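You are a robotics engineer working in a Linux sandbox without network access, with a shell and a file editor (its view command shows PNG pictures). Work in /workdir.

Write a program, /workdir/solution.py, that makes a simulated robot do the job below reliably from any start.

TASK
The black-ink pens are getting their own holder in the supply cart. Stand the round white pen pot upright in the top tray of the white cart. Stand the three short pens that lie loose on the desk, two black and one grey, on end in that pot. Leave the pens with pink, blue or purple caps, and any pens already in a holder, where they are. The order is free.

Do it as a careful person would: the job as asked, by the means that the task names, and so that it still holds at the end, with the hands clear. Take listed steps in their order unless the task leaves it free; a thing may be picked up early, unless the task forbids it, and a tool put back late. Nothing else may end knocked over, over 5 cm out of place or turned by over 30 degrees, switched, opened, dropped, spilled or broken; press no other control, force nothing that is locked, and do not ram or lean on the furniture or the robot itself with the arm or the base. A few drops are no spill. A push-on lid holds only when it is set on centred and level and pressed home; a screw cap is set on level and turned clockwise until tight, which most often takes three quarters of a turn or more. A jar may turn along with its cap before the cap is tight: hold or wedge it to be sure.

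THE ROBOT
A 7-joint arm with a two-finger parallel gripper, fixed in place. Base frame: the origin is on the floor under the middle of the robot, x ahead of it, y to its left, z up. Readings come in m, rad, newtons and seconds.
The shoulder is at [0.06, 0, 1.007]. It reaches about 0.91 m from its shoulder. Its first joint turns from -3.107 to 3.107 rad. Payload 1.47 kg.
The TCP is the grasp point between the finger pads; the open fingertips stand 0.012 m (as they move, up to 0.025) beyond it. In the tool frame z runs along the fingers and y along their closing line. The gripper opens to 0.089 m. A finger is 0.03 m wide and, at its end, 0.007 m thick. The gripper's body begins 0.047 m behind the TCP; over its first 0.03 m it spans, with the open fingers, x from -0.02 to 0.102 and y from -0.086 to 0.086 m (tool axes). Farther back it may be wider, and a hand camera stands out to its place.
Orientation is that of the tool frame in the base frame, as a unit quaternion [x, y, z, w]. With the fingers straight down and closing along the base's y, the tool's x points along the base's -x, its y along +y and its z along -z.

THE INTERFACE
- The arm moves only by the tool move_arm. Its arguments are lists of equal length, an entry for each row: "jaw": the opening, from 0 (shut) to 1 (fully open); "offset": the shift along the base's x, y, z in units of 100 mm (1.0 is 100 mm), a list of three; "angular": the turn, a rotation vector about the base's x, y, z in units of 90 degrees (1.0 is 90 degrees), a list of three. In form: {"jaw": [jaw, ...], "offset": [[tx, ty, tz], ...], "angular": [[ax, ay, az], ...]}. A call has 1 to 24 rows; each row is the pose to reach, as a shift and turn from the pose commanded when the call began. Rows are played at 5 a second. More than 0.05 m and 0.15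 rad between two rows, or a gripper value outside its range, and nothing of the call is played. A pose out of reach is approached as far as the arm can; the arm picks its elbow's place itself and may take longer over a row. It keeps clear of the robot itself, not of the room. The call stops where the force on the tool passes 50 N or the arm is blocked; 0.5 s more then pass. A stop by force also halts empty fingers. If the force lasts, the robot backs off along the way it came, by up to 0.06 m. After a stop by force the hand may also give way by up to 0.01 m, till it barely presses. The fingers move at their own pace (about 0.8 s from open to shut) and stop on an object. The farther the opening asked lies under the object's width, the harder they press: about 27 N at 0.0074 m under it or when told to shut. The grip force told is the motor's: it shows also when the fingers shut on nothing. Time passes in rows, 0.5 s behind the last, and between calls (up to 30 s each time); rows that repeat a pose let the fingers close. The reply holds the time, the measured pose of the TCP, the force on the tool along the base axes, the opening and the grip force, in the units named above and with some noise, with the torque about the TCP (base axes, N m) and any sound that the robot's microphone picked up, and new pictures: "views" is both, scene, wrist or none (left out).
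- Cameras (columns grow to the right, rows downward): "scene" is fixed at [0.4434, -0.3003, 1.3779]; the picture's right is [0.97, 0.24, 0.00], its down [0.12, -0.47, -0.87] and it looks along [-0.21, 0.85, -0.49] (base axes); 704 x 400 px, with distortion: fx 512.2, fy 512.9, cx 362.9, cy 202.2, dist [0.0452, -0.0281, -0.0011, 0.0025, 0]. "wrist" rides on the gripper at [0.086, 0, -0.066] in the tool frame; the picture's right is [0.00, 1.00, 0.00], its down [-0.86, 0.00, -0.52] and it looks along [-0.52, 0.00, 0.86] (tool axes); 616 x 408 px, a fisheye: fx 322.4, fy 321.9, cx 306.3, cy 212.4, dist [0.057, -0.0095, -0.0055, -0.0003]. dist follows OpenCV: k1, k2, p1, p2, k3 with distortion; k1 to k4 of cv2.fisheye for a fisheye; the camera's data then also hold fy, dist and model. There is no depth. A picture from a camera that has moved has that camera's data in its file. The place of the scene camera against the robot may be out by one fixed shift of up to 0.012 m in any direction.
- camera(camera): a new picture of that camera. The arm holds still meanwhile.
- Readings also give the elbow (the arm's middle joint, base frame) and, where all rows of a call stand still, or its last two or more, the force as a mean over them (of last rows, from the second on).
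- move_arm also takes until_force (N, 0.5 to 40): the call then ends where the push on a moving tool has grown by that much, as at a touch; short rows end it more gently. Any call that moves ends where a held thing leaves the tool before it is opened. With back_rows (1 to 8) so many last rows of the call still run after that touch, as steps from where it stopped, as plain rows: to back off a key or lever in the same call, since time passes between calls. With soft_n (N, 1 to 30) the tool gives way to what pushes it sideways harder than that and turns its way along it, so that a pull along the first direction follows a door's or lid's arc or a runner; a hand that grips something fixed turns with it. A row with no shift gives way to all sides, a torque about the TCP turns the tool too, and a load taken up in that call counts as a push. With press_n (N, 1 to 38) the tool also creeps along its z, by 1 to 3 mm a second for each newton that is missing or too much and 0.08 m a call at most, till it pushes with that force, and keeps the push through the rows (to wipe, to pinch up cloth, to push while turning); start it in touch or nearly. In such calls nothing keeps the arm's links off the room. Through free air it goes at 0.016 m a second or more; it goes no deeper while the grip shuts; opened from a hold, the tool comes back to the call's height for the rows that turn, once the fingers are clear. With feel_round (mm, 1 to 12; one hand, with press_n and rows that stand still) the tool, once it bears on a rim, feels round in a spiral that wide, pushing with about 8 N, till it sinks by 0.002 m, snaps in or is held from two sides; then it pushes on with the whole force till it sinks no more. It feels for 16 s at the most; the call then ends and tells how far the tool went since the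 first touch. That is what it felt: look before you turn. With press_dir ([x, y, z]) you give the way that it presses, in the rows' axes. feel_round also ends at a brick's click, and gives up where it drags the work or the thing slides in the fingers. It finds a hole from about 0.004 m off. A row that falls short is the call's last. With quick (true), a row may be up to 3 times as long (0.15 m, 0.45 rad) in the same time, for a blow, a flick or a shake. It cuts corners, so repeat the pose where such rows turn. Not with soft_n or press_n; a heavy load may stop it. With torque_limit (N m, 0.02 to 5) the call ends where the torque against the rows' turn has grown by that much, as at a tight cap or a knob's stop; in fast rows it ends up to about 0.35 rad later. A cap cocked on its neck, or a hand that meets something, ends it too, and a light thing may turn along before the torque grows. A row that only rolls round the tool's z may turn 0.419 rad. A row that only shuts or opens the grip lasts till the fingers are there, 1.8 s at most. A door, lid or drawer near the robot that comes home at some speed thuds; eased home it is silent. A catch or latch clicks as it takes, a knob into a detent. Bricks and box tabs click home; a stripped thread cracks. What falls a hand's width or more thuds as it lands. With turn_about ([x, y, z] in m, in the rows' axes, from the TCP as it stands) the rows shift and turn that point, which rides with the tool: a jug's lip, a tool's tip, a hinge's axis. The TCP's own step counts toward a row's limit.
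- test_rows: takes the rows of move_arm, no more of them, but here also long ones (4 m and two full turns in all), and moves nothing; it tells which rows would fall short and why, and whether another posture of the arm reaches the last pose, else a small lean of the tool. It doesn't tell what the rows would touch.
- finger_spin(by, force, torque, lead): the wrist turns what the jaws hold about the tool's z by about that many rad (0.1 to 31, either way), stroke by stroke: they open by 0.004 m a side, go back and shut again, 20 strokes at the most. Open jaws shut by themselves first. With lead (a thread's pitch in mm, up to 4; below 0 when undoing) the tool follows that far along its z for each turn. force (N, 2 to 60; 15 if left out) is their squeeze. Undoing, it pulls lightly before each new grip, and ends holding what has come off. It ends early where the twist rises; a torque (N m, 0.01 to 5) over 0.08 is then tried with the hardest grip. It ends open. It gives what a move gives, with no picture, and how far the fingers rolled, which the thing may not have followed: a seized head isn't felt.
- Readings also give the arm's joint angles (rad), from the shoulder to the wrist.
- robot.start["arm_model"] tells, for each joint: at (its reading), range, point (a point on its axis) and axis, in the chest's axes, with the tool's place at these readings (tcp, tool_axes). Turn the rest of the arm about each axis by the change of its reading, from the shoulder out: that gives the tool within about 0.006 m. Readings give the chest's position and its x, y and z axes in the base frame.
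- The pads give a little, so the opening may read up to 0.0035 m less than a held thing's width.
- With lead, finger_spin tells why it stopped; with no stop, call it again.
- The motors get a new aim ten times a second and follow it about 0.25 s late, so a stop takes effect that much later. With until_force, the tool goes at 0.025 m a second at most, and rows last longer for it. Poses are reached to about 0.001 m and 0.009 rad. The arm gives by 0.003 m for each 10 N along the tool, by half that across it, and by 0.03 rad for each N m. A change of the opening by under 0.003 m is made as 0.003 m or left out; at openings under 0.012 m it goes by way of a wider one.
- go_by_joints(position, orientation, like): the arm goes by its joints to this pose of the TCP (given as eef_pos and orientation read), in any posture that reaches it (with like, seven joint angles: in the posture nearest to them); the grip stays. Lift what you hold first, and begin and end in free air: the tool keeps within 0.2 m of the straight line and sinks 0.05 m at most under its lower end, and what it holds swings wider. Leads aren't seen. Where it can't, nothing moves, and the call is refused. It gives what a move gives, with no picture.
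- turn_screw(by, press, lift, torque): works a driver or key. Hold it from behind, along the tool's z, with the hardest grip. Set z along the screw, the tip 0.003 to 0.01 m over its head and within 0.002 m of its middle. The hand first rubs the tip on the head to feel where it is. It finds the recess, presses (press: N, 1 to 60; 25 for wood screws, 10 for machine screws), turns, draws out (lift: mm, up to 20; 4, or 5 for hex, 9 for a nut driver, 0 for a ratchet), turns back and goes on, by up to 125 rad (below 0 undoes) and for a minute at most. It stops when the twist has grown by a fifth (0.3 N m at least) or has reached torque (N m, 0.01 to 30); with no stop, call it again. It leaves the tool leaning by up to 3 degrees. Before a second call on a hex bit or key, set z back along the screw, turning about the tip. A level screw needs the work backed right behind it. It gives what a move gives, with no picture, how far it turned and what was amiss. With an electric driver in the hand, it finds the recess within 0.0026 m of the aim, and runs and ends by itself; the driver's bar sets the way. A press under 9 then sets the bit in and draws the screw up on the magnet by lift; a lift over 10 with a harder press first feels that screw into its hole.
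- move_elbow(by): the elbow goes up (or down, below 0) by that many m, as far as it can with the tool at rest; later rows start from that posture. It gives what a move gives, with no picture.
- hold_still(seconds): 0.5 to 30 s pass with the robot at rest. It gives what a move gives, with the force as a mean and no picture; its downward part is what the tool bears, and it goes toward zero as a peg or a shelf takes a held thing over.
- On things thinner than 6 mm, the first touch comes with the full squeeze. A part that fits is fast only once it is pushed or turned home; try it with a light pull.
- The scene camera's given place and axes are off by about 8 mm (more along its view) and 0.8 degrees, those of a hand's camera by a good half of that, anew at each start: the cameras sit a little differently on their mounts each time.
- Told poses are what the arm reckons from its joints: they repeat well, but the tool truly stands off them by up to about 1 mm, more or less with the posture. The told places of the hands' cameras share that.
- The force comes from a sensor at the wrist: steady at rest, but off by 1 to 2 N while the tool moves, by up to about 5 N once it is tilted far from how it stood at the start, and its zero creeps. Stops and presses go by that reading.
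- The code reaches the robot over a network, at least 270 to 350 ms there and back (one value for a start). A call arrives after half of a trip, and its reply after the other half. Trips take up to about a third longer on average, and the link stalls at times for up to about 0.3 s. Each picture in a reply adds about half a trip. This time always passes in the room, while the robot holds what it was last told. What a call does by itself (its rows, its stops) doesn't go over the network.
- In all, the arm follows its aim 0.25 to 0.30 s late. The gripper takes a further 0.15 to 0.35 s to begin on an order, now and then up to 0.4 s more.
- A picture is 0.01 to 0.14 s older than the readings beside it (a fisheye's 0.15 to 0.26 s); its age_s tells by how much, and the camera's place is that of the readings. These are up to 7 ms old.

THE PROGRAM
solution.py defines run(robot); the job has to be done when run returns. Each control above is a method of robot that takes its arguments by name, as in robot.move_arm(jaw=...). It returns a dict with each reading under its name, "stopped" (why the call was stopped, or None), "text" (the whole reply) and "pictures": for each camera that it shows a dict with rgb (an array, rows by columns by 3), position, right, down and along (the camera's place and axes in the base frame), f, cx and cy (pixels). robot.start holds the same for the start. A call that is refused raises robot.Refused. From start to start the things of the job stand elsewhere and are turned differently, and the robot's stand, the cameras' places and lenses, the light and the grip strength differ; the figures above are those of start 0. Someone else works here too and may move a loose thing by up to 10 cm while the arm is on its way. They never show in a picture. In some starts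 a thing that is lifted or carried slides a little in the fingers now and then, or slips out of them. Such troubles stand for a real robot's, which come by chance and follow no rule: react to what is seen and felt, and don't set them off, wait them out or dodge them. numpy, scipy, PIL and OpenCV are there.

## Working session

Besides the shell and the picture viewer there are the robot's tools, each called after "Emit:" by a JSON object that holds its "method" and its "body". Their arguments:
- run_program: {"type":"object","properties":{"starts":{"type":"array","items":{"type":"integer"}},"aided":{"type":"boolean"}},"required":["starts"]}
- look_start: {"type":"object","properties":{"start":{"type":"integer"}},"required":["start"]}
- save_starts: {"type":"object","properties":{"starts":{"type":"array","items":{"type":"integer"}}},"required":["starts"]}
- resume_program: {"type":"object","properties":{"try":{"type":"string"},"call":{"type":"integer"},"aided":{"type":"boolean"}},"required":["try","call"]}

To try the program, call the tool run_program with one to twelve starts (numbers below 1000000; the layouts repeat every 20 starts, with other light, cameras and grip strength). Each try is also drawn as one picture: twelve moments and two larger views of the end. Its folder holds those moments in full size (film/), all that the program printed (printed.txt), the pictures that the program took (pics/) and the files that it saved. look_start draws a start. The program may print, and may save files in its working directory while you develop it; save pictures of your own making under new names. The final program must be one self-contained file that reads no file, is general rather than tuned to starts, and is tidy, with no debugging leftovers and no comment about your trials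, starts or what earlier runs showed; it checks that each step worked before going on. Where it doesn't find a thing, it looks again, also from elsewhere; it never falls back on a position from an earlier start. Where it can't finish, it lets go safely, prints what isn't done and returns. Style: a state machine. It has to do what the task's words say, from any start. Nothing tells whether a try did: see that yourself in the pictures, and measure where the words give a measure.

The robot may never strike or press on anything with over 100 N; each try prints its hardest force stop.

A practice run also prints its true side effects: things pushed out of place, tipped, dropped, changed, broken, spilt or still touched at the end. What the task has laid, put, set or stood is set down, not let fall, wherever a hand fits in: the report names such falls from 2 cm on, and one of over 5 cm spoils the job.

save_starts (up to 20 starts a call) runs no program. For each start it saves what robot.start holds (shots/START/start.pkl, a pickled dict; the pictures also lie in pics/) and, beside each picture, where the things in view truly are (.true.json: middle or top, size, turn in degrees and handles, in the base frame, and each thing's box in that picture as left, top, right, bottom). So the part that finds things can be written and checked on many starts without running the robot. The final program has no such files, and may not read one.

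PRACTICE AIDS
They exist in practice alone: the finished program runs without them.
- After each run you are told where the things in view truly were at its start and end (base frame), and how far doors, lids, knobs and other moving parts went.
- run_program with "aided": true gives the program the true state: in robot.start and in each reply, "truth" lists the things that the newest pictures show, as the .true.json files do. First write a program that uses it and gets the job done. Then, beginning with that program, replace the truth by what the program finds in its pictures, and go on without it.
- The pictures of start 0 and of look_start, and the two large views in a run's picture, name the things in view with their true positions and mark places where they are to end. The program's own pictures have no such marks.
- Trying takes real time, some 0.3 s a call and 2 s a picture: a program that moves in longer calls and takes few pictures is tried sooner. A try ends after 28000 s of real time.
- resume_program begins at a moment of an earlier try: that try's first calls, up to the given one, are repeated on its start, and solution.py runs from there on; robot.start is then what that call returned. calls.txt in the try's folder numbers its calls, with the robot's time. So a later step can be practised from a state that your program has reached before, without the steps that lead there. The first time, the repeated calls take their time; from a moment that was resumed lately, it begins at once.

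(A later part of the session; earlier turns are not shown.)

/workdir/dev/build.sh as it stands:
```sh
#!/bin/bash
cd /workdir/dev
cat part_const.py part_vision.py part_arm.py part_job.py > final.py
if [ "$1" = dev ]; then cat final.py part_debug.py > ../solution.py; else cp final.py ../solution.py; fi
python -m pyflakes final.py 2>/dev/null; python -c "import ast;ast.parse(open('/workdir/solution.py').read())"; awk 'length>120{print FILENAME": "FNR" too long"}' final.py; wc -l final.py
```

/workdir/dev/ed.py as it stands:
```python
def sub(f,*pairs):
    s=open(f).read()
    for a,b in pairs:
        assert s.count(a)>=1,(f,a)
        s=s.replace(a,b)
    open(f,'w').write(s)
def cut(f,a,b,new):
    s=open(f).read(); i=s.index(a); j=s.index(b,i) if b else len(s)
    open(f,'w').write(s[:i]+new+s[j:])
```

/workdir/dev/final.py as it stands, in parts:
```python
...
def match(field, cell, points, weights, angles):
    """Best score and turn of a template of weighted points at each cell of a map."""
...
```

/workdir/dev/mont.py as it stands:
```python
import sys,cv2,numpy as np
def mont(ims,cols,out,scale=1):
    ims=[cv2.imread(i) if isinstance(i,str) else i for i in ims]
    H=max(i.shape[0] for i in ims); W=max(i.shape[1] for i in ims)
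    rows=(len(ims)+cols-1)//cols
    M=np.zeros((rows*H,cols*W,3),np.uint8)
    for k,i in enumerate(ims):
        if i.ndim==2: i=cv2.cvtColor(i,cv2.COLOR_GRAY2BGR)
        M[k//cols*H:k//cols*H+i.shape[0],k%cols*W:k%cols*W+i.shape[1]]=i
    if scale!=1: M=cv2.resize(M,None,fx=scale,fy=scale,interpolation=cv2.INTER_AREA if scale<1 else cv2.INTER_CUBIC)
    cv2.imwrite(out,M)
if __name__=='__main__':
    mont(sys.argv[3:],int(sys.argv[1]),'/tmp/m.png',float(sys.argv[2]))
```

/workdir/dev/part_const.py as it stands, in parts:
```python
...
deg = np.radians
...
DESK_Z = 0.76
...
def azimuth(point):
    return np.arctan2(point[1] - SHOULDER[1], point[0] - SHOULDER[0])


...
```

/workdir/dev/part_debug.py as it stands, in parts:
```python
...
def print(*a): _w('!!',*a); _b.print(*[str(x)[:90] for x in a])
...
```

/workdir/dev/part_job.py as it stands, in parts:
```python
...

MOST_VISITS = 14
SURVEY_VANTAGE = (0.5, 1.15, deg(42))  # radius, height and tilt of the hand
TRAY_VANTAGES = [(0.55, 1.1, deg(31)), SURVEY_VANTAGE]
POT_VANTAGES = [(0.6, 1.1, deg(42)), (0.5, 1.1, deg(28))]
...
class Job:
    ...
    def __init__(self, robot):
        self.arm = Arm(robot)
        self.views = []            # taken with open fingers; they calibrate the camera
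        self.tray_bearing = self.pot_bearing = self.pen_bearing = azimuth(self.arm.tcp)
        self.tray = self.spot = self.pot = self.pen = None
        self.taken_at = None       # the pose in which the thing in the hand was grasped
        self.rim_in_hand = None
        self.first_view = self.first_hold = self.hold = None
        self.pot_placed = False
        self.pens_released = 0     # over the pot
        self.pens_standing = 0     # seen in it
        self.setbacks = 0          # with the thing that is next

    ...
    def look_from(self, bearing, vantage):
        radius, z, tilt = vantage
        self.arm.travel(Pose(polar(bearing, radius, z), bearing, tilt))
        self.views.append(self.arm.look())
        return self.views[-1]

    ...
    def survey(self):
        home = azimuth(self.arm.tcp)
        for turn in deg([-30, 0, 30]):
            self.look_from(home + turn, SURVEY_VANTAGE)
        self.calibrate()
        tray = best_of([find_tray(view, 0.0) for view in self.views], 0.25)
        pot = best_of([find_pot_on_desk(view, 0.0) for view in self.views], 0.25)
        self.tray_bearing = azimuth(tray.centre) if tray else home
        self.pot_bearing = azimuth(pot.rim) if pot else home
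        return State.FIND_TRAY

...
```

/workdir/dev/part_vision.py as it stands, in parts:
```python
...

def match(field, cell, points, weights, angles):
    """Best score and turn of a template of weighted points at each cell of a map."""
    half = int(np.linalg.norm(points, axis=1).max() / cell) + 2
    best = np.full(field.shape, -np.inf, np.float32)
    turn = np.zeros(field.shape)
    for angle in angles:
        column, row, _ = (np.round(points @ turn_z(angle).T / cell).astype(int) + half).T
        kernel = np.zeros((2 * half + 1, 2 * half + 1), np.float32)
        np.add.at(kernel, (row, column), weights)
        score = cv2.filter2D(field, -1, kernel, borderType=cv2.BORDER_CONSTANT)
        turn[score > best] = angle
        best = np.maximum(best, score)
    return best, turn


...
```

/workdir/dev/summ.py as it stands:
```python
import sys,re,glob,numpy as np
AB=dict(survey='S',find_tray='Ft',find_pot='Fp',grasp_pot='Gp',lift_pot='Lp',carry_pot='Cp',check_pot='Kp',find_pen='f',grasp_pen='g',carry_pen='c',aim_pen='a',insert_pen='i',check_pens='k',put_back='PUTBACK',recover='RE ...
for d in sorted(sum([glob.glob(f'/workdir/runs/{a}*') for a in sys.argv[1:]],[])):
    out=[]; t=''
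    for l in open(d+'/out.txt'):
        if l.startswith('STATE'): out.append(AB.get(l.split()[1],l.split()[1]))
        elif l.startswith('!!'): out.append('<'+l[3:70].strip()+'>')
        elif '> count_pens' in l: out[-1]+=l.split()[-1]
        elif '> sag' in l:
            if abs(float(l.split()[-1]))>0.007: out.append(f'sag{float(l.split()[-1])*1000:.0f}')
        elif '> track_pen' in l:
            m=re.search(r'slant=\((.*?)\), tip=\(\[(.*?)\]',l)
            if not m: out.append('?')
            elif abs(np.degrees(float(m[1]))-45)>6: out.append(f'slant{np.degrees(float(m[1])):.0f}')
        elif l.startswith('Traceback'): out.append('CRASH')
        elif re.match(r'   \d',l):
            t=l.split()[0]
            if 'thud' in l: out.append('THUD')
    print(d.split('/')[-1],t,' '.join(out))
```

```bash
cd /workdir/dev; python summ.py 019; echo; sed -n '1,200p' ../runs/019_start40/out.txt | cut -c1-210 | sed -n '18,62p'; echo; cut -c1-200 ../runs/019_start43/out.txt | head -70; echo; cut -c1-260 ../runs/019_start47/out.txt | head -30
```

```text
019_start40 108.9 S Ft Fp Gp Lp Cp THUD <CARRY_POT: stopped in row 4: the held thing left the tool; the comm> RECOVER THUD Fp <refusal: it found no way there; nothing moved> <by_joints refused Pose(tcp=array([-0.2017,  0.5399,  1.1   ]), head> <refusal: it found no way there; nothing moved> <by_joints refused Pose(tcp=array([-0.2017,  0.5399,  1.1   ]), head> <Not finished: the pot, standing upright, was not found.> <The pot does not stand in the tray.> <3 of the 3 pens do not stand in the pot.>
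019_start41 306.0 S Ft Fp Gp Lp sag30 <The pot slid in the fingers; taking it anew.> PUTBACK Gp Lp Cp Kp f g c a slant37 i slant36 k1 f g c a i k2 f g c a i k3 <The pot stands in the top tray with the three pens in it.>
019_start42 284.1 S Ft Fp Gp Lp Cp Kp f g c a i k1 f g c a i k2 f g c a i k3 <The pot stands in the top tray with the three pens in it.>
019_start43 79.3 S Ft <Not finished: the cart's top tray was not found.> <The pot does not stand in the tray.> <3 of the 3 pens do not stand in the pot.>
019_start44 282.2 S Ft Fp Gp Lp Cp Kp f g c a i k1 f g c a i k2 f g c a i slant37 k3 <The pot stands in the top tray with the three pens in it.>
019_start45 280.1 S Ft Fp Gp Lp Cp Kp f g c a i k1 f g c a i k2 f g c a i k3 <The pot stands in the top tray with the three pens in it.>
019_start46 292.9 S <refusal: it found no way there; nothing moved> <by_joints refused Pose(tcp=array([-0.2482,  0.3937,  1.15  ]), head> <refusal: it found no way there; nothing moved> <by_joints refused Pose(tcp=array([-0.2482,  0.3937,  1.15  ]), head> Ft Fp Gp Lp Cp Kp f g c a i k1 f g c a i k2 f g c a i k3 <The pot stands in the top tray with the three pens in it.>
019_start47 295.0 S <refusal: it found no way there; nothing moved> <by_joints refused Pose(tcp=array([-0.263 ,  0.3817,  1.15  ]), head> <refusal: it found no way there; nothing moved> <by_joints refused Pose(tcp=array([-0.1957,  0.5428,  1.05  ]), head> <SURVEY: the arm fell short of its aim> RECOVER Ft Fp Gp Fp Gp Lp Cp Kp f g c a i k1 f g c a i k2 f g c a i k3 <The pot stands in the top tray with the three pens in it.>
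019_start48 328.4 S Ft Fp Gp Lp Cp Kp f g c a i k1 f g c a i k2 f g c a i k3 <The pot stands in the top tray with the three pens in it.>
019_start49 311.6 S Ft Fp Gp Lp sag40 <The pot slid in the fingers; taking it anew.> PUTBACK Gp Lp Cp Kp f g c a i k1 f g c a i k2 f g c a i k3 <The pot stands in the top tray with the three pens in it.>
019_start50 309.9 S Ft Fp Gp Gp Lp <LIFT_POT: stopped in row 4: the held thing left the tool; the comma> RECOVER Fp Gp Lp Cp Kp f g c a i k1 f g c a slant38 i slant38 k2 f g c a i k3 <The pot stands in the top tray with the three pens in it.>
019_start51 303.2 S Ft Ft Fp Gp Gp Lp Cp Kp f g c a i slant39 k1 f g c a i k2 f g c a i k3 <The pot stands in the top tray with the three pens in it.>

   21.2 [0.0082 0.5475 1.0999] [95. 31.] F [0.2, 0.7, -0.1] op 0.0888 0.2 [ 1.63 -0.15  0.04  2.03  0.01  0.72 -0.  ]  
    > find_tray 4 Tray(centre=([-0.0012,  0.6009,  0.792 ]), angle=(0.0), score=(0.45664513))
    > free_spot 4 (([-0.0636,  0.6017,  0.692 ]), (0.128))
STATE find_pot
   25.5 [0.3938 0.4986 1.1004] [56. 42.] F [0.9, 0.1, -0.8] op 0.0888 0.1 [ 1.01 -0.06 -0.03  2.06 -0.    0.41  0.  ]  
   27.4 [0.3954 0.4981 1.1003] [56. 42.] F [0.8, 0.1, -0.9] op 0.0888 0.0 [ 1.01 -0.06 -0.04  2.06  0.    0.41 -0.  ]  
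    > find_pot_on_desk 5 Pot(rim=([0.4904, 0.6381, 0.858 ]), score=(0.5874976))
    > find_pot_in_tray 5 None
    > mount_error 5 [0.0002 0.     0.    ]
STATE grasp_pot
   32.0 [0.4785 0.6204 0.8986] [56. 24.] F [0.5, -0.1, -0.4] op 0.0888 0.0 [ 0.99  0.76 -0.01  1.3   0.    0.67  0.  ]  
   33.1 [0.4784 0.6202 0.8984] [56. 24.] F [0.4, -0.1, -0.5] op 0.0888 0.1 [ 0.99  0.76 -0.01  1.3   0.    0.67  0.  ]  
    > find_pot_on_desk 6 Pot(rim=([0.4901, 0.6373, 0.858 ]), score=(0.82889485))
   35.0 [0.481  0.623  0.8981] [56. 20.] F [0.5, -0.2, -0.3] op 0.0888 0.1 [ 0.98  0.82 -0.    1.15  0.01  0.82 -0.01]  
   39.3 [0.4915 0.6396 0.8225] [56. 20.] F [0.3, 0.1, -0.5] op 0.0888 0.0 [ 0.98  1.01 -0.    1.03 -0.    0.75  0.  ]  
   41.4 [0.4915 0.6395 0.8225] [56. 20.] F [0.2, -0.1, -0.4] op 0.0819 12.0 [ 0.98  1.01 -0.    1.03 -0.    0.75  0.  ]  
STATE lift_pot
   43.4 [0.4912 0.6396 0.862 ] [56. 20.] F [0.3, -0.2, -1.3] op 0.0819 11.9 [ 0.97  0.96  0.    1.01 -0.    0.82  0.  ]  
   44.5 [0.4912 0.6396 0.8619] [56. 20.] F [0.4, -0.3, -1.4] op 0.0819 11.9 [ 0.97  0.96  0.    1.01 -0.    0.82  0.  ]  
    > sag 0.002
   47.2 [0.4908 0.6395 0.9901] [56. 19.] F [0.4, 0.0, -1.3] op 0.0819 11.7 [ 0.98  0.99  0.01  0.59 -0.01  1.22  0.  ]  
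   48.2 [0.491  0.6394 0.9903] [56. 20.] F [0.4, -0.1, -1.4] op 0.0819 11.7 [ 0.97  0.99  0.01  0.59 -0.01  1.22  0.  ]  
    > sag -0.001
STATE carry_pot
   50.5 [0.3621 0.6736 0.9897] [66. 20.] F [0.2, -0.1, -0.2] op 0.0773 0.0 [ 1.12  0.72  0.06  1.07 -0.05  1.01  0.02] stopped in row 4: the held thing left the tool; the commanded pose is  thud
!! CARRY_POT: stopped in row 4: the held thing left the tool; the commanded pose is now the measured one
STATE recover
   51.6 [0.3623 0.6735 0.9895] [66. 20.] F [0.3, -0.1, -0.4] op 0.0773 0.1 [ 1.12  0.72  0.06  1.07 -0.05  1.01  0.02]  thud
   53.6 [0.3622 0.6735 0.9896] [66. 20.] F [0.2, 0.0, -0.4] op 0.0871 0.1 [ 1.12  0.72  0.06  1.07 -0.05  1.01  0.02]  
   55.9 [0.3053 0.5475 1.0504] [66. 20.] F [0.4, 0.0, -0.4] op 0.0871 0.1 [ 1.07  0.15  0.09  1.74 -0.02  0.91  0.02]  
   57.4 [0.3055 0.5477 1.05  ] [66. 20.] F [0.4, 0.0, -0.6] op 0.0871 0.1 [ 1.07  0.15  0.08  1.74 -0.02  0.91  0.02]  
STATE find_pot
   59.0 [0.3053 0.5476 1.0997] [66. 42.] F [0.9, 0.2, -0.8] op 0.0871 0.0 [ 1.06 -0.06  0.09  2.06  0.    0.42  0.  ]  
   60.1 [0.3052 0.5478 1.0996] [66. 42.] F [0.8, 0.3, -0.7] op 0.0871 0.0 [ 1.06 -0.06  0.09  2.05  0.    0.42  0.  ]  
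    > find_pot_on_desk 10 None
    > find_pot_in_tray 10 None
   63.1 [0.5127 0.3945 1.1002] [41. 42.] F [0.9, -0.4, -1.0] op 0.0871 0.2 [ 0.81 -0.06 -0.09  2.05 -0.02  0.42  0.02]  
   65.0 [0.5139 0.3926 1.1001] [41. 42.] F [0.7, -0.3, -1.0] op 0.0871 0.0 [ 0.81 -0.06 -0.09  2.05 -0.01  0.42  0.01]  
    > find_pot_on_desk 11 None
    > find_pot_in_tray 11 None
   68.0 [0.049  0.5996 1.0998] [91. 42.] F [0.5, 0.6, -0.1] op 0.0871 0.0 [ 1.5  -0.06  0.09  2.06  0.01  0.41 -0.  ]  
   69.0 [0.0509 0.6    1.0996] [91. 42.] F [0.6, 0.9, -0.3] op 0.0871 0.1 [ 1.49 -0.06  0.09  2.06  0.01  0.42 -0.  ]  
    > find_pot_on_desk 12 None
    > find_pot_in_tray 12 None
   71.6 [0.2645 0.4554 1.1   ] [66. 28.] F [0.5, 0.1, -0.5] op 0.0871 0.2 [ 1.12 -0.29  0.02  2.15  0.02  0.8  -0.01]  

   0.0 [ 0.4417 -0.2619  1.0755] [180.  -0.] F [0.0, 0.0, 0.0] op 0.0888 0.1 [-0.58 -0.06 -0.02  1.79  0.    1.4   2.54]  
STATE survey
   3.8 [ 0.2758 -0.451   1.1501] [-64.  42.] F [-0.1, 0.6, -0.1] op 0.0888 0.1 [-1.09 -0.42 -0.03  2.25 -0.03  0.58  0.02]  
   4.9 [ 0.2761 -0.4511  1.15  ] [-64.  42.] F [-0.1, 0.3, -0.3] op 0.0888 0.2 [-1.09 -0.42 -0.03  2.25 -0.03  0.58  0.02]  
   7.6 [ 0.4715 -0.2832  1.1498] [-35.  42.] F [-0.2, 0.3, -0.3] op 0.0888 0.0 [-0.59 -0.42 -0.01  2.25 -0.01  0.58  0.01]  
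   9.6 [ 0.4723 -0.2827  1.1498] [-35.  42.] F [-0.2, 0.4, -0.3] op 0.0888 0.1 [-0.59 -0.42 -0.01  2.25 -0.01  0.58  0.01]  
   12.4 [ 0.5585 -0.0395  1.15  ] [-5. 42.] F [-0.2, 0.3, -0.5] op 0.0888 0.0 [-0.08 -0.43  0.    2.26  0.    0.57  0.  ]  
   14.3 [ 0.5586 -0.0395  1.15  ] [-5. 42.] F [-0.3, 0.2, -0.3] op 0.0888 0.0 [-0.08 -0.43  0.    2.26  0.    0.57  0.  ]  
    > mount_error 3 [-0.0009 -0.0007 -0.0016]
    > find_tray 3 Tray(centre=([ 0.7234, -0.4699,  0.792 ]), angle=(2.356194490192345), score=(0.11457254))
    > find_tray 3 Tray(centre=([ 0.658 , -0.1557,  0.792 ]), angle=(2.356194490192345), score=(0.21550357))
    > find_tray 3 Tray(centre=([ 0.6274, -0.0987,  0.792 ]), angle=(2.371194490192345), score=(0.23304124))
    > find_pot_on_desk 3 None
    > find_pot_on_desk 3 Pot(rim=([0.7944, 0.0906, 0.858 ]), score=(0.30749285))
    > find_pot_on_desk 3 Pot(rim=([0.7903, 0.088 , 0.858 ]), score=(0.4738652))
STATE find_tray
   23.7 [ 0.5139 -0.3103  1.0999] [-34.  31.] F [-0.3, 0.5, 0.1] op 0.0888 0.1 [-0.59 -0.15 -0.01  2.04 -0.    0.72  0.  ]  
   25.5 [ 0.5133 -0.3111  1.0999] [-34.  31.] F [-0.1, 0.3, -0.3] op 0.0888 0.0 [-0.59 -0.15 -0.01  2.04 -0.    0.72  0.  ]  
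    > find_tray 4 None
   29.1 [ 0.3384 -0.4739  1.0997] [-59.  31.] F [-0.7, 0.5, 0.0] op 0.0888 0.1 [-0.96 -0.15 -0.08  2.04 -0.01  0.72  0.  ]  
   30.2 [ 0.3393 -0.4742  1.0995] [-59.  31.] F [-0.3, 0.3, -0.2] op 0.0888 0.0 [-0.96 -0.15 -0.08  2.03 -0.01  0.72  0.  ]  
    > find_tray 5 None
   35.0 [ 0.6024 -0.0914  1.1   ] [-10.  31.] F [-0.3, 0.2, -0.3] op 0.0888 0.0 [-0.18 -0.15  0.01  2.04  0.    0.72  0.  ]  
   36.9 [ 0.6024 -0.09    1.0999] [-10.  31.] F [-0.5, 0.2, -0.4] op 0.0888 0.1 [-0.18 -0.15  0.01  2.04 -0.    0.72  0.01]  
    > find_tray 6 None
   40.1 [ 0.4712 -0.2837  1.1495] [-34.  42.] F [-0.5, -0.1, -0.4] op 0.0888 0.0 [-0.59 -0.43 -0.02  2.26 -0.    0.58  0.  ]  
   41.2 [ 0.4719 -0.2825  1.1498] [-34.  42.] F [-0.3, 0.7, -0.1] op 0.0888 0.2 [-0.59 -0.42 -0.01  2.26 -0.01  0.58  0.01]  
    > find_tray 7 None
   45.4 [ 0.3155 -0.4298  1.1499] [-59.  42.] F [-0.3, 0.6, -0.2] op 0.0888 0.1 [-1.01 -0.42 -0.02  2.26 -0.02  0.58  0.02]  
   47.3 [ 0.3142 -0.4299  1.1499] [-59.  42.] F [-0.1, 0.7, -0.2] op 0.0888 0.0 [-1.01 -0.43 -0.02  2.26 -0.02  0.58  0.01]  
    > find_tray 8 None
   52.0 [ 0.5532 -0.083   1.1501] [-10.  42.] F [-0.3, 0.6, -0.1] op 0.0888 0.0 [-0.16 -0.42 -0.    2.25 -0.    0.58  0.  ]  
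   53.9 [ 0.5532 -0.083   1.1501] [-10.  42.] F [-0.4, 0.3, -0.1] op 0.0888 0.0 [-0.16 -0.42 -0.    2.25 -0.    0.58  0.  ]  
    > find_tray 9 None
   58.0 [0.5899 0.1455 1.0999] [16. 31.] F [-0.4, 0.0, -0.2] op 0.0888 0.0 [ 0.25 -0.15  0.02  2.03  0.01  0.72 -0.01]  
   59.9 [0.5896 0.1471 1.1   ] [16. 31.] F [-0.4, 0.0, -0.2] op 0.0888 0.0 [ 0.25 -0.15  0.02  2.03  0.01  0.72 -0.01]  
    > find_tray 10 None
   65.2 [ 0.1144 -0.5474  1.1003] [-84.  31.] F [0.0, 0.4, -0.1] op 0.0888 0.0 [-1.39 -0.15 -0.07  2.04 -0.02  0.71  0.02]  
   67.1 [ 0.1127 -0.5474  1.1   ] [-85.  31.] F [-0.1, 0.6, 0.0] op 0.0888 0.1 [-1.39 -0.15 -0.08  2.04 -0.02  0.71  0.01]  
    > find_tray 11 None
   72.0 [0.5419 0.1345 1.1498] [16. 42.] F [-0.5, -0.2, -0.2] op 0.0888 0.1 [ 0.27 -0.42  0.    2.26  0.    0.58 -0.  ]  
   73.1 [0.5422 0.134  1.1497] [16. 42.] F [-0.6, 0.1, -0.2] op 0.0888 0.1 [ 0.27 -0.42  0.    2.26  0.01  0.57 -0.01]  
    > find_tray 12 None
   78.2 [ 0.1082 -0.4977  1.1505] [-84.  42.] F [-0.2, 0.8, -0.1] op 0.0888 0.1 [-1.49 -0.42  0.02  2.25  0.03  0.58 -0.02]  
   79.3 [ 0.1083 -0.4977  1.1505] [-84.  42.] F [-0.3, 0.5, 0.2] op 0.0888 0.0 [-1.49 -0.42  0.02  2.25  0.02  0.58 -0.02]  
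    > find_tray 13 None
!! Not finished: the cart's top tray was not found.
!! The pot does not stand in the tray.
!! 3 of the 3 pens do not stand in the pot.

   0.0 [-0.0198  0.442   1.0853] [180.   0.] F [0.0, 0.0, 0.0] op 0.0888 0.0 [ 1.73 -0.1   0.02  1.81  0.    1.43 -1.4 ]  
STATE survey
   2.6 [0.2293 0.4707 1.1503] [70. 42.] F [0.3, -0.2, 0.6] op 0.0888 0.1 [ 1.19 -0.42  0.03  2.25  0.03  0.58 -0.02]  
   3.6 [0.2291 0.4708 1.1498] [70. 42.] F [0.3, -0.2, 0.5] op 0.0888 0.0 [ 1.19 -0.42  0.03  2.25  0.03  0.58 -0.02]  
   6.4 [-0.0286  0.4917  1.1505] [100.  42.] F [-0.3, -0.6, -0.3] op 0.0888 0.1 [ 1.7  -0.42  0.04  2.25  0.03  0.58 -0.02]  
   7.5 [-0.0286  0.4918  1.1505] [100.  42.] F [-0.2, -0.6, -0.2] op 0.0888 0.1 [ 1.7  -0.42  0.04  2.25  0.03  0.58 -0.02]  
!! refusal: it found no way there; nothing moved
!! by_joints refused Pose(tcp=array([-0.263 ,  0.3817,  1.15  ]), heading=np.float64(2.273013936571213), tilt=np.float64(0.7330382858376184)) [ 2.2726 -0.4236 -0.      2.2544  0.0008  0.5776 -0.001 ]
!! refusal: it found no way there; nothing moved
!! by_joints refused Pose(tcp=array([-0.1957,  0.5428,  1.05  ]), heading=np.float64(2.011026441073192), tilt=np.float64(0.5235987755982988)) [ 2.0107  0.0493  0.      1.9484  0.0007  0.6201 -0.0009]
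   11.7 [-0.2282  0.4083  1.15  ] [125.  42.] F [-0.7, -1.2, -0.7] op 0.0888 0.0 [ 3.05 -0.58 -0.7   2.22 -0.68  0.71  0.49]  
!! SURVEY: the arm fell short of its aim
STATE recover
   13.6 [-0.2287  0.4088  1.15  ] [125.  42.] F [-0.8, -1.2, -0.6] op 0.0888 0.0 [ 3.05 -0.58 -0.7   2.22 -0.68  0.71  0.49]  
   15.3 [-0.2286  0.4089  1.15  ] [125.  42.] F [-0.7, -1.2, -0.7] op 0.0888 0.1 [ 3.05 -0.58 -0.7   2.22 -0.68  0.71  0.49]  
   16.8 [-0.2286  0.4089  1.15  ] [125.  42.] F [-0.7, -1.3, -0.7] op 0.0888 0.1 [ 3.05 -0.58 -0.7   2.22 -0.68  0.71  0.49]  
STATE find_tray
   19.4 [-0.0381  0.5417  1.1001] [100.  31.] F [-0.2, -0.8, -0.1] op 0.0888 0.1 [ 1.7  -0.15  0.04  2.03  0.    0.72 -0.  ]  
   20.4 [-0.0379  0.5412  1.1001] [100.  31.] F [-0.3, -0.8, -0.3] op 0.0888 0.1 [ 1.7  -0.15  0.04  2.04  0.    0.72 -0.  ]  
    > find_tray 4 Tray(centre=([-0.0027,  0.6442,  0.792 ]), angle=(0.0), score=(0.53213966))
    > free_spot 4 (([-0.0692,  0.6427,  0.692 ]), (0.124))
STATE find_pot
   23.7 [-0.0466  0.5903  1.0997] [100.  42.] F [-0.4, -0.9, -0.1] op 0.0888 0.0 [ 1.69 -0.06  0.06  2.06  0.    0.42 -0.01]  
   24.7 [-0.0465  0.5904  1.1   ] [100.  42.] F [-0.4, -1.0, -0.1] op 0.0888 0.1 [ 1.69 -0.06  0.06  2.06  0.    0.41 -0.01]  
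    > find_pot_on_desk 5 None
    > find_pot_in_tray 5 None
   27.0 [0.214  0.58   1.0998] [75. 42.] F [0.3, -0.8, 0.4] op 0.0888 0.1 [ 1.41 -0.06 -0.1   2.06 -0.    0.42 -0.  ]  
   28.1 [0.2127 0.5801 1.0998] [76. 42.] F [0.1, -0.5, 0.3] op 0.0888 0.0 [ 1.41 -0.06 -0.1   2.06 -0.01  0.41  0.  ]  
    > find_pot_on_desk 6 Pot(rim=([0.4459, 0.6569, 0.858 ]), score=(0.5625709))
    > find_pot_in_tray 6 None
```

View /workdir/runs/019_start40/film.png

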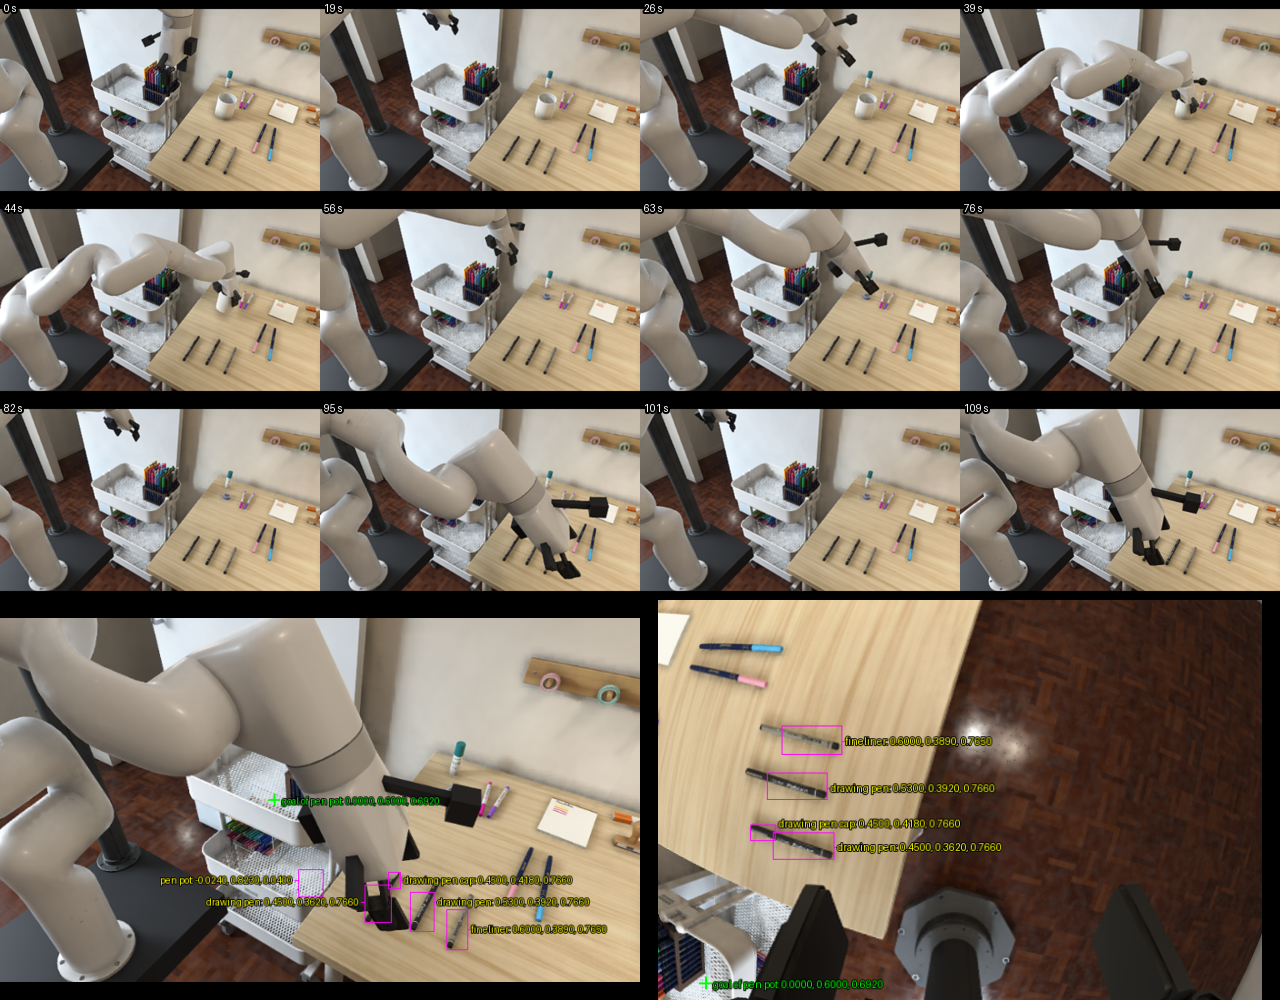

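```bash
cd /workdir/dev; cat showlog.py; python showlog.py 019_start43 3 0.8 0 1 2 3 4 5
```

```text
import sys,pickle,cv2
sys.path.insert(0,'/workdir/dev')
from mont import mont
d,cols,sc=sys.argv[1],int(sys.argv[2]),float(sys.argv[3])
ims=[]
L=pickle.load(open(f'/workdir/runs/{d}/log.pkl','rb'))
for a in sys.argv[4:]:
    if '/' in a:
        d,a=a.split('/'); L=pickle.load(open(f'/workdir/runs/{d}/log.pkl','rb'))
    t,_,k=a.partition(':')
    c=[L[int(t)]] if t.lstrip('-').isdigit() else [e for e in L if e['tag']==t]
    for e in (c if k=='' else [c[int(k)]]):
        im=e['pic']['rgb'][...,::-1].copy(); cv2.putText(im,a+' '+e['tag'],(5,15),0,0.5,(0,255,0),1); ims.append(im)
mont(ims,cols,'/tmp/m.png',sc)
```

View /tmp/m.png

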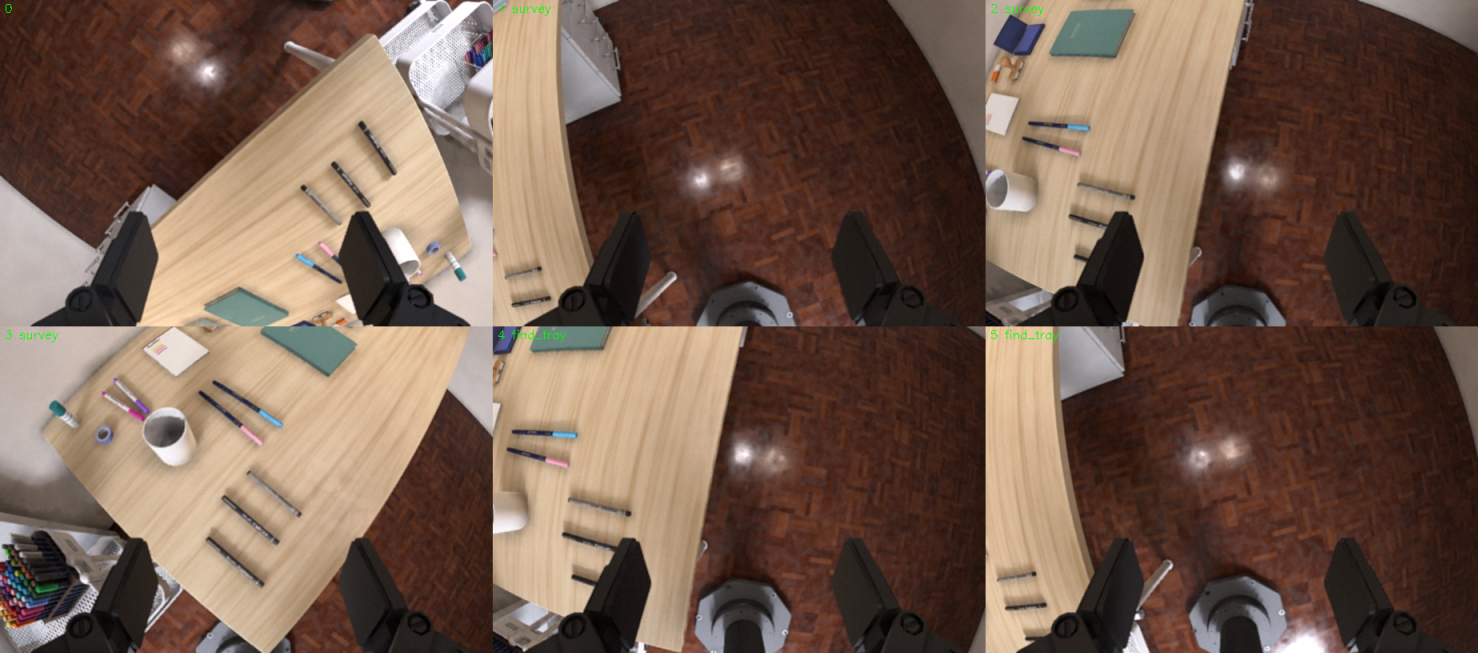

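```bash
cd /workdir; ls shots | tr '\n' ' '; python - <<'EOF'
import pickle,glob,numpy as np,json,re
rows=[]
for d in sorted(glob.glob('runs/*_start*')):
    try: l=open(d+'/out.txt').readline()
    except: continue
    m=re.match(r'\s+0.0 \[(.*?)\]',l)
    if not m: continue
    p=np.array(m[1].split(),float); s=int(d.split('start')[1])
    rows.append((s%20,s,np.degrees(np.arctan2(p[1],p[0]-.06)).round(),np.hypot(p[1],p[0]-.06).round(2),p[2]))
for r in sorted(set(rows)): print(r[0],r[1],*map(float,r[2:]))
EOF
```

```text
0 1 10 11 12 13 14 15 16 17 18 19 2 3 4 5 6 7 8 9 0 0 73.0 0.39 1.1108
0 20 30.0 0.39 1.1656
0 40 46.0 0.45 1.1063
1 21 70.0 0.36 1.1391
1 41 67.0 0.39 1.1103
2 22 6.0 0.33 1.1138
2 42 -2.0 0.33 1.1106
3 23 13.0 0.32 1.1133
3 43 -34.0 0.46 1.0755
4 24 94.0 0.46 1.1435
4 44 77.0 0.36 1.127
5 25 25.0 0.34 1.1056
5 45 30.0 0.42 1.0949
6 26 15.0 0.33 1.1245
6 46 98.0 0.49 1.0705
7 27 19.0 0.34 1.1111
7 47 100.0 0.45 1.0853
8 28 61.0 0.39 1.0958
8 48 23.0 0.35 1.1305
9 29 56.0 0.5 1.145
9 49 61.0 0.47 1.1544
10 10 37.0 0.47 1.1567
10 30 36.0 0.47 1.1135
10 50 80.0 0.36 1.1321
11 11 82.0 0.4 1.0759
11 31 11.0 0.31 1.095
11 51 25.0 0.35 1.0725
12 12 9.0 0.34 1.1247
12 32 43.0 0.49 1.0722
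13 13 50.0 0.37 1.1638
13 33 50.0 0.49 1.0989
14 14 37.0 0.39 1.124
14 34 50.0 0.47 1.0943
15 15 94.0 0.48 1.1453
15 35 23.0 0.26 1.1644
16 16 48.0 0.49 1.1015
16 36 72.0 0.43 1.1691
17 17 69.0 0.51 1.096
18 18 56.0 0.5 1.1222
18 38 21.0 0.37 1.0734
19 19 78.0 0.45 1.1773
19 39 18.0 0.33 1.0691
```

```bash
cd /workdir; python - <<'EOF'
import pickle,glob,numpy as np,json,re
az=lambda p: round(float(np.degrees(np.arctan2(p[1],p[0]-.06))))
for s in range(20):
    st=pickle.load(open(f'shots/{s}/start.pkl','rb')); c=st['pictures']['scene']
    p,a=np.array(c['position']),np.array(c['along']); aim=p+a*(0.76-p[2])/a[2]
    T={}
    for f in glob.glob(f'shots/{s}/pics/*.true.json'):
        j=json.load(open(f)); j=j if isinstance(j,list) else j.get('things',j)
        for x in j: T.setdefault(x['name'],x.get('centre') or x.get('top'))
    print(s,p.round(2),aim.round(2),'aim',az(aim),'home',az(st['eef_pos']),{k:az(v) for k,v in T.items() if k in('pen pot','cart top tray','fineliner')})
print(st['arm_model'].keys(), [k for k in st])
EOF
```

```text
0 [ 0.44 -0.3   1.38] [0.18 0.77 0.76] aim 81 home 73 {'pen pot': 56, 'cart top tray': 96, 'fineliner': 36}
1 [-0.31  0.63  1.64] [0.27 0.43 0.76] aim 64 home 42 {'pen pot': 57, 'cart top tray': 96, 'fineliner': 32}
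2 [ 0.86 -0.21  1.61] [0.44 0.17 0.76] aim 25 home 37 {'pen pot': 16, 'cart top tray': 54, 'fineliner': -7}
3 [-0.11  1.16  1.54] [0.51 0.09 0.76] aim 11 home 6 {'pen pot': 7, 'cart top tray': 54, 'fineliner': -11}
4 [0.86 0.17 1.56] [0.31 0.46 0.76] aim 62 home 38 {'pen pot': 48, 'cart top tray': 91, 'fineliner': 30}
5 [0.73 0.02 1.54] [0.31 0.58 0.76] aim 67 home 91 {'pen pot': 50, 'cart top tray': 91, 'fineliner': 37}
6 [1.06 0.39 1.87] [0.19 0.46 0.76] aim 74 home 63 {'pen pot': 52, 'cart top tray': 96, 'fineliner': 36}
7 [-0.54  0.6   1.43] [0.27 0.46 0.76] aim 65 home 86 {'pen pot': 60, 'cart top tray': 95, 'fineliner': 39}
8 [0.96 0.39 1.43] [0.22 0.4  0.76] aim 68 home 26 {'pen pot': 59, 'cart top tray': 95, 'fineliner': 39}
9 [0.76 0.55 1.65] [0.3  0.29 0.76] aim 51 home 8 {'pen pot': 46, 'cart top tray': 96, 'fineliner': 32}
10 [0.79 0.48 1.63] [0.22 0.44 0.76] aim 70 home 37 {'pen pot': 62, 'cart top tray': 95, 'fineliner': 39}
11 [ 0.48 -0.57  1.54] [0.23 0.84 0.76] aim 79 home 82 {'pen pot': 51, 'cart top tray': 91, 'fineliner': 37}
12 [-0.34  0.44  1.62] [0.32 0.37 0.76] aim 55 home 9 {'pen pot': 55, 'cart top tray': 91, 'fineliner': 37}
13 [ 0.81 -0.25  1.61] [0.38 0.19 0.76] aim 30 home 50 {'pen pot': 14, 'cart top tray': 55, 'fineliner': -15}
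14 [ 1.17 -0.41  1.73] [0.35 0.15 0.76] aim 27 home 37 {'pen pot': 6, 'cart top tray': 55, 'fineliner': -15}
15 [0.91 0.31 1.47] [0.16 0.52 0.76] aim 79 home 94 {'pen pot': 50, 'cart top tray': 95, 'fineliner': 39}
16 [0.8  0.64 1.6 ] [0.23 0.42 0.76] aim 68 home 48 {'pen pot': 60, 'cart top tray': 95, 'fineliner': 39}
17 [0.83 0.22 1.6 ] [0.24 0.28 0.76] aim 58 home 69 {'pen pot': 26, 'cart top tray': 91, 'fineliner': 33}
18 [ 0.86 -0.65  1.74] [0.4  0.26 0.76] aim 38 home 56 {'pen pot': 16, 'cart top tray': 54, 'fineliner': -11}
19 [0.83 0.13 1.58] [0.2  0.33 0.76] aim 67 home 78 {'pen pot': 28, 'cart top tray': 91, 'fineliner': 33}
dict_keys(['at', 'range', 'point', 'axis', 'slides', 'tcp', 'tool_axes']) ['stopped', 'text', 't', 'eef_pos', 'orientation', 'force', 'torque', 'opening', 'grip_force', 'joint angles', 'elbow', 'chest position', 'chest axes', 'pictures', 'arm_model']
```

Emit:
{"method": "save_starts", "body": {"starts": [1000,1001,1002,1003,1004,1005,1006,1007,1008,1009,1010,1011,1012,1013,1014,1015,1016,1017,1018,1019]}}

```text
shots/1000: start.pkl, pics/000_scene.true.json, pics/000_wrist.true.json
shots/1001: start.pkl, pics/000_scene.true.json, pics/000_wrist.true.json
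shots/1002: start.pkl, pics/000_scene.true.json, pics/000_wrist.true.json
shots/1003: start.pkl, pics/000_scene.true.json, pics/000_wrist.true.json
shots/1004: start.pkl, pics/000_scene.true.json, pics/000_wrist.true.json
shots/1005: start.pkl, pics/000_scene.true.json, pics/000_wrist.true.json
shots/1006: start.pkl, pics/000_scene.true.json, pics/000_wrist.true.json
shots/1007: start.pkl, pics/000_scene.true.json, pics/000_wrist.true.json
shots/1008: start.pkl, pics/000_scene.true.json, pics/000_wrist.true.json
shots/1009: start.pkl, pics/000_scene.true.json, pics/000_wrist.true.json
shots/1010: start.pkl, pics/000_scene.true.json, pics/000_wrist.true.json
shots/1011: start.pkl, pics/000_scene.true.json, pics/000_wrist.true.json
shots/1012: start.pkl, pics/000_scene.true.json, pics/000_wrist.true.json
shots/1013: start.pkl, pics/000_scene.true.json, pics/000_wrist.true.json
shots/1014: start.pkl, pics/000_scene.true.json, pics/000_wrist.true.json
shots/1015: start.pkl, pics/000_scene.true.json, pics/000_wrist.true.json
shots/1016: start.pkl, pics/000_scene.true.json, pics/000_wrist.true.json
shots/1017: start.pkl, pics/000_scene.true.json, pics/000_wrist.true.json
shots/1018: start.pkl, pics/000_scene.true.json, pics/000_wrist.true.json
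shots/1019: start.pkl, pics/000_scene.true.json, pics/000_wrist.true.json
```

```bash
cd /workdir; python - <<'EOF'
import pickle,glob,numpy as np,json,re
az=lambda p: round(float(np.degrees(np.arctan2(p[1],p[0]-.06))))
for s in range(1000,1020):
    st=pickle.load(open(f'shots/{s}/start.pkl','rb')); c=st['pictures']['scene']
    p,a=np.array(c['position']),np.array(c['along']); aim=p+a*(0.76-p[2])/a[2]
    T={}
    for f in glob.glob(f'shots/{s}/pics/*.true.json'):
        j=json.load(open(f)); j=j if isinstance(j,list) else j.get('things',j)
        for x in j: T.setdefault(x['name'],x.get('centre') or x.get('top'))
    print(s,p.round(2),aim.round(2),'aim',az(aim),'home',az(st['eef_pos']),np.round(st['eef_pos'],2),np.round(st['orientation'],2),{k:az(v) for k,v in T.items() if k in('pen pot','cart top tray','fineliner')})
EOF
```

```text
1000 [ 0.32 -0.16  1.6 ] [0.33 0.71 0.76] aim 69 home 92 [0.05 0.46 1.15] [0. 1. 0. 0.] {'pen pot': 56, 'cart top tray': 96, 'fineliner': 36}
1001 [0.85 0.34 1.57] [0.22 0.43 0.76] aim 70 home 36 [0.42 0.26 1.08] [0. 1. 0. 0.] {'pen pot': 57, 'fineliner': 32}
1002 [0.01 1.16 1.65] [0.54 0.11 0.76] aim 13 home 46 [0.32 0.27 1.17] [0. 1. 0. 0.] {'pen pot': 16, 'cart top tray': 54, 'fineliner': -7}
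1003 [ 0.95 -0.35  1.42] [0.42 0.2  0.76] aim 29 home 26 [0.36 0.15 1.13] [0. 1. 0. 0.] {'pen pot': 7, 'cart top tray': 54, 'fineliner': -11}
1004 [-0.79  0.54  1.61] [0.37 0.35 0.76] aim 49 home 16 [0.37 0.09 1.08] [0. 1. 0. 0.] {'pen pot': 48, 'cart top tray': 91, 'fineliner': 30}
1005 [0.97 0.39 1.48] [0.25 0.5  0.76] aim 70 home 90 [0.06 0.4  1.09] [0. 1. 0. 0.] {'pen pot': 50, 'cart top tray': 91, 'fineliner': 37}
1006 [0.89 0.41 1.54] [0.22 0.48 0.76] aim 72 home 71 [0.21 0.41 1.15] [0. 1. 0. 0.] {'pen pot': 52, 'cart top tray': 96, 'fineliner': 36}
1007 [-0.52  0.73  1.42] [0.34 0.46 0.76] aim 59 home 61 [0.22 0.29 1.13] [ 0.  1. -0. -0.] {'pen pot': 60, 'cart top tray': 95, 'fineliner': 39}
1008 [ 0.37 -0.28  1.38] [0.2  0.85 0.76] aim 81 home 96 [0.01 0.5  1.11] [0. 1. 0. 0.] {'pen pot': 59, 'cart top tray': 95, 'fineliner': 39}
1009 [1.2  0.32 1.73] [0.19 0.26 0.76] aim 64 home -1 [ 0.46 -0.    1.16] [0. 1. 0. 0.] {'pen pot': 46, 'fineliner': 32}
1010 [-0.44  0.67  1.54] [0.31 0.44 0.76] aim 60 home 36 [0.41 0.25 1.17] [0. 1. 0. 0.] {'pen pot': 62, 'cart top tray': 95, 'fineliner': 39}
1011 [ 0.31 -0.28  1.39] [0.28 0.88 0.76] aim 76 home 56 [0.3  0.35 1.17] [0. 1. 0. 0.] {'pen pot': 51, 'cart top tray': 91, 'fineliner': 37}
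1012 [-0.29  0.72  1.6 ] [0.32 0.43 0.76] aim 59 home 6 [0.46 0.04 1.12] [0. 1. 0. 0.] {'pen pot': 55, 'cart top tray': 91, 'fineliner': 37}
1013 [ 0.92 -0.41  1.37] [0.39 0.18 0.76] aim 29 home -11 [ 0.37 -0.06  1.15] [-0.  1. -0.  0.] {'pen pot': 14, 'cart top tray': 55, 'fineliner': -15}
1014 [0.06 0.85 1.94] [0.5  0.11 0.76] aim 14 home -17 [ 0.39 -0.1   1.11] [-0.  1.  0.  0.] {'pen pot': 6, 'cart top tray': 55, 'fineliner': -15}
1015 [1.14 0.35 1.77] [0.18 0.43 0.76] aim 74 home 28 [0.38 0.17 1.12] [ 0.  1. -0.  0.] {'pen pot': 50, 'cart top tray': 95, 'fineliner': 39}
1016 [-0.42  0.68  1.56] [0.28 0.4  0.76] aim 61 home 32 [0.29 0.14 1.17] [0. 1. 0. 0.] {'pen pot': 60, 'cart top tray': 95, 'fineliner': 39}
1017 [1.01 0.1  1.39] [0.22 0.26 0.76] aim 59 home -3 [ 0.46 -0.02  1.17] [0. 1. 0. 0.] {'pen pot': 26, 'cart top tray': 91, 'fineliner': 33}
1018 [ 0.92 -0.41  1.38] [0.35 0.24 0.76] aim 40 home 56 [0.34 0.42 1.13] [0. 1. 0. 0.] {'pen pot': 16, 'cart top tray': 54, 'fineliner': -11}
1019 [0.94 0.22 1.49] [0.24 0.29 0.76] aim 58 home 43 [0.32 0.24 1.16] [ 0.  1.  0. -0.] {'pen pot': 28, 'cart top tray': 91, 'fineliner': 33}
```

```bash
cd /workdir/dev; cat > /tmp/e.py <<'EOF'
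from ed import *
sub('part_job.py',
("""MOST_VISITS = 14
""","""MOST_VISITS = 14
WIDEST_BEARING = deg(110)              # farther round, the robot is in its own way
"""),
("""        self.tray_bearing = self.pot_bearing = self.pen_bearing = azimuth(self.arm.tcp)
""","""        self.tray_bearing = self.pot_bearing = self.pen_bearing = workplace_bearing(robot.start["pictures"]["scene"])
"""),
("""        radius, z, tilt = vantage
""","""        radius, z, tilt = vantage
        bearing = np.clip(bearing, -WIDEST_BEARING, WIDEST_BEARING)
"""),
("""        home = azimuth(self.arm.tcp)
        for turn in deg([-30, 0, 30]):
            self.look_from(home + turn, SURVEY_VANTAGE)
""","""        for turn in deg([-25, 0, 25]):
            self.look_from(self.tray_bearing + turn, SURVEY_VANTAGE)
"""),
("""        self.tray_bearing = azimuth(tray.centre) if tray else home
        self.pot_bearing = azimuth(pot.rim) if pot else home
""","""        if tray:
            self.tray_bearing = azimuth(tray.centre)
        if pot:
            self.pot_bearing = azimuth(pot.rim)
"""))
sub('part_vision.py',
("""def match(field, cell""","""def workplace_bearing(picture):
    \"\"\"Where the fixed camera looks, at the desk's height.\"\"\"
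    origin, along = np.array(picture["position"]), np.array(picture["along"])
    return azimuth(origin + along * (DESK_Z - origin[2]) / along[2])


def match(field, cell"""))
EOF
PYTHONPATH=. python /tmp/e.py && ./build.sh dev
cat > end.py <<'EOF'
EOF
ls ../runs/019_start41; cat ../runs/019_start41/printed.txt; head -5 ../runs/019_start41/calls.txt
```

```text
1005 final.py
calls.txt
film
film.png
log.pkl
out.txt
pics
printed.txt
solution.py
The pot slid in the fingers; taking it anew.
The pot stands in the top tray with the three pens in it.
1 3.1 s go_by_joints
2 4.2 s move_arm
3 6.8 s go_by_joints
4 8.6 s move_arm
5 11.3 s go_by_joints
```

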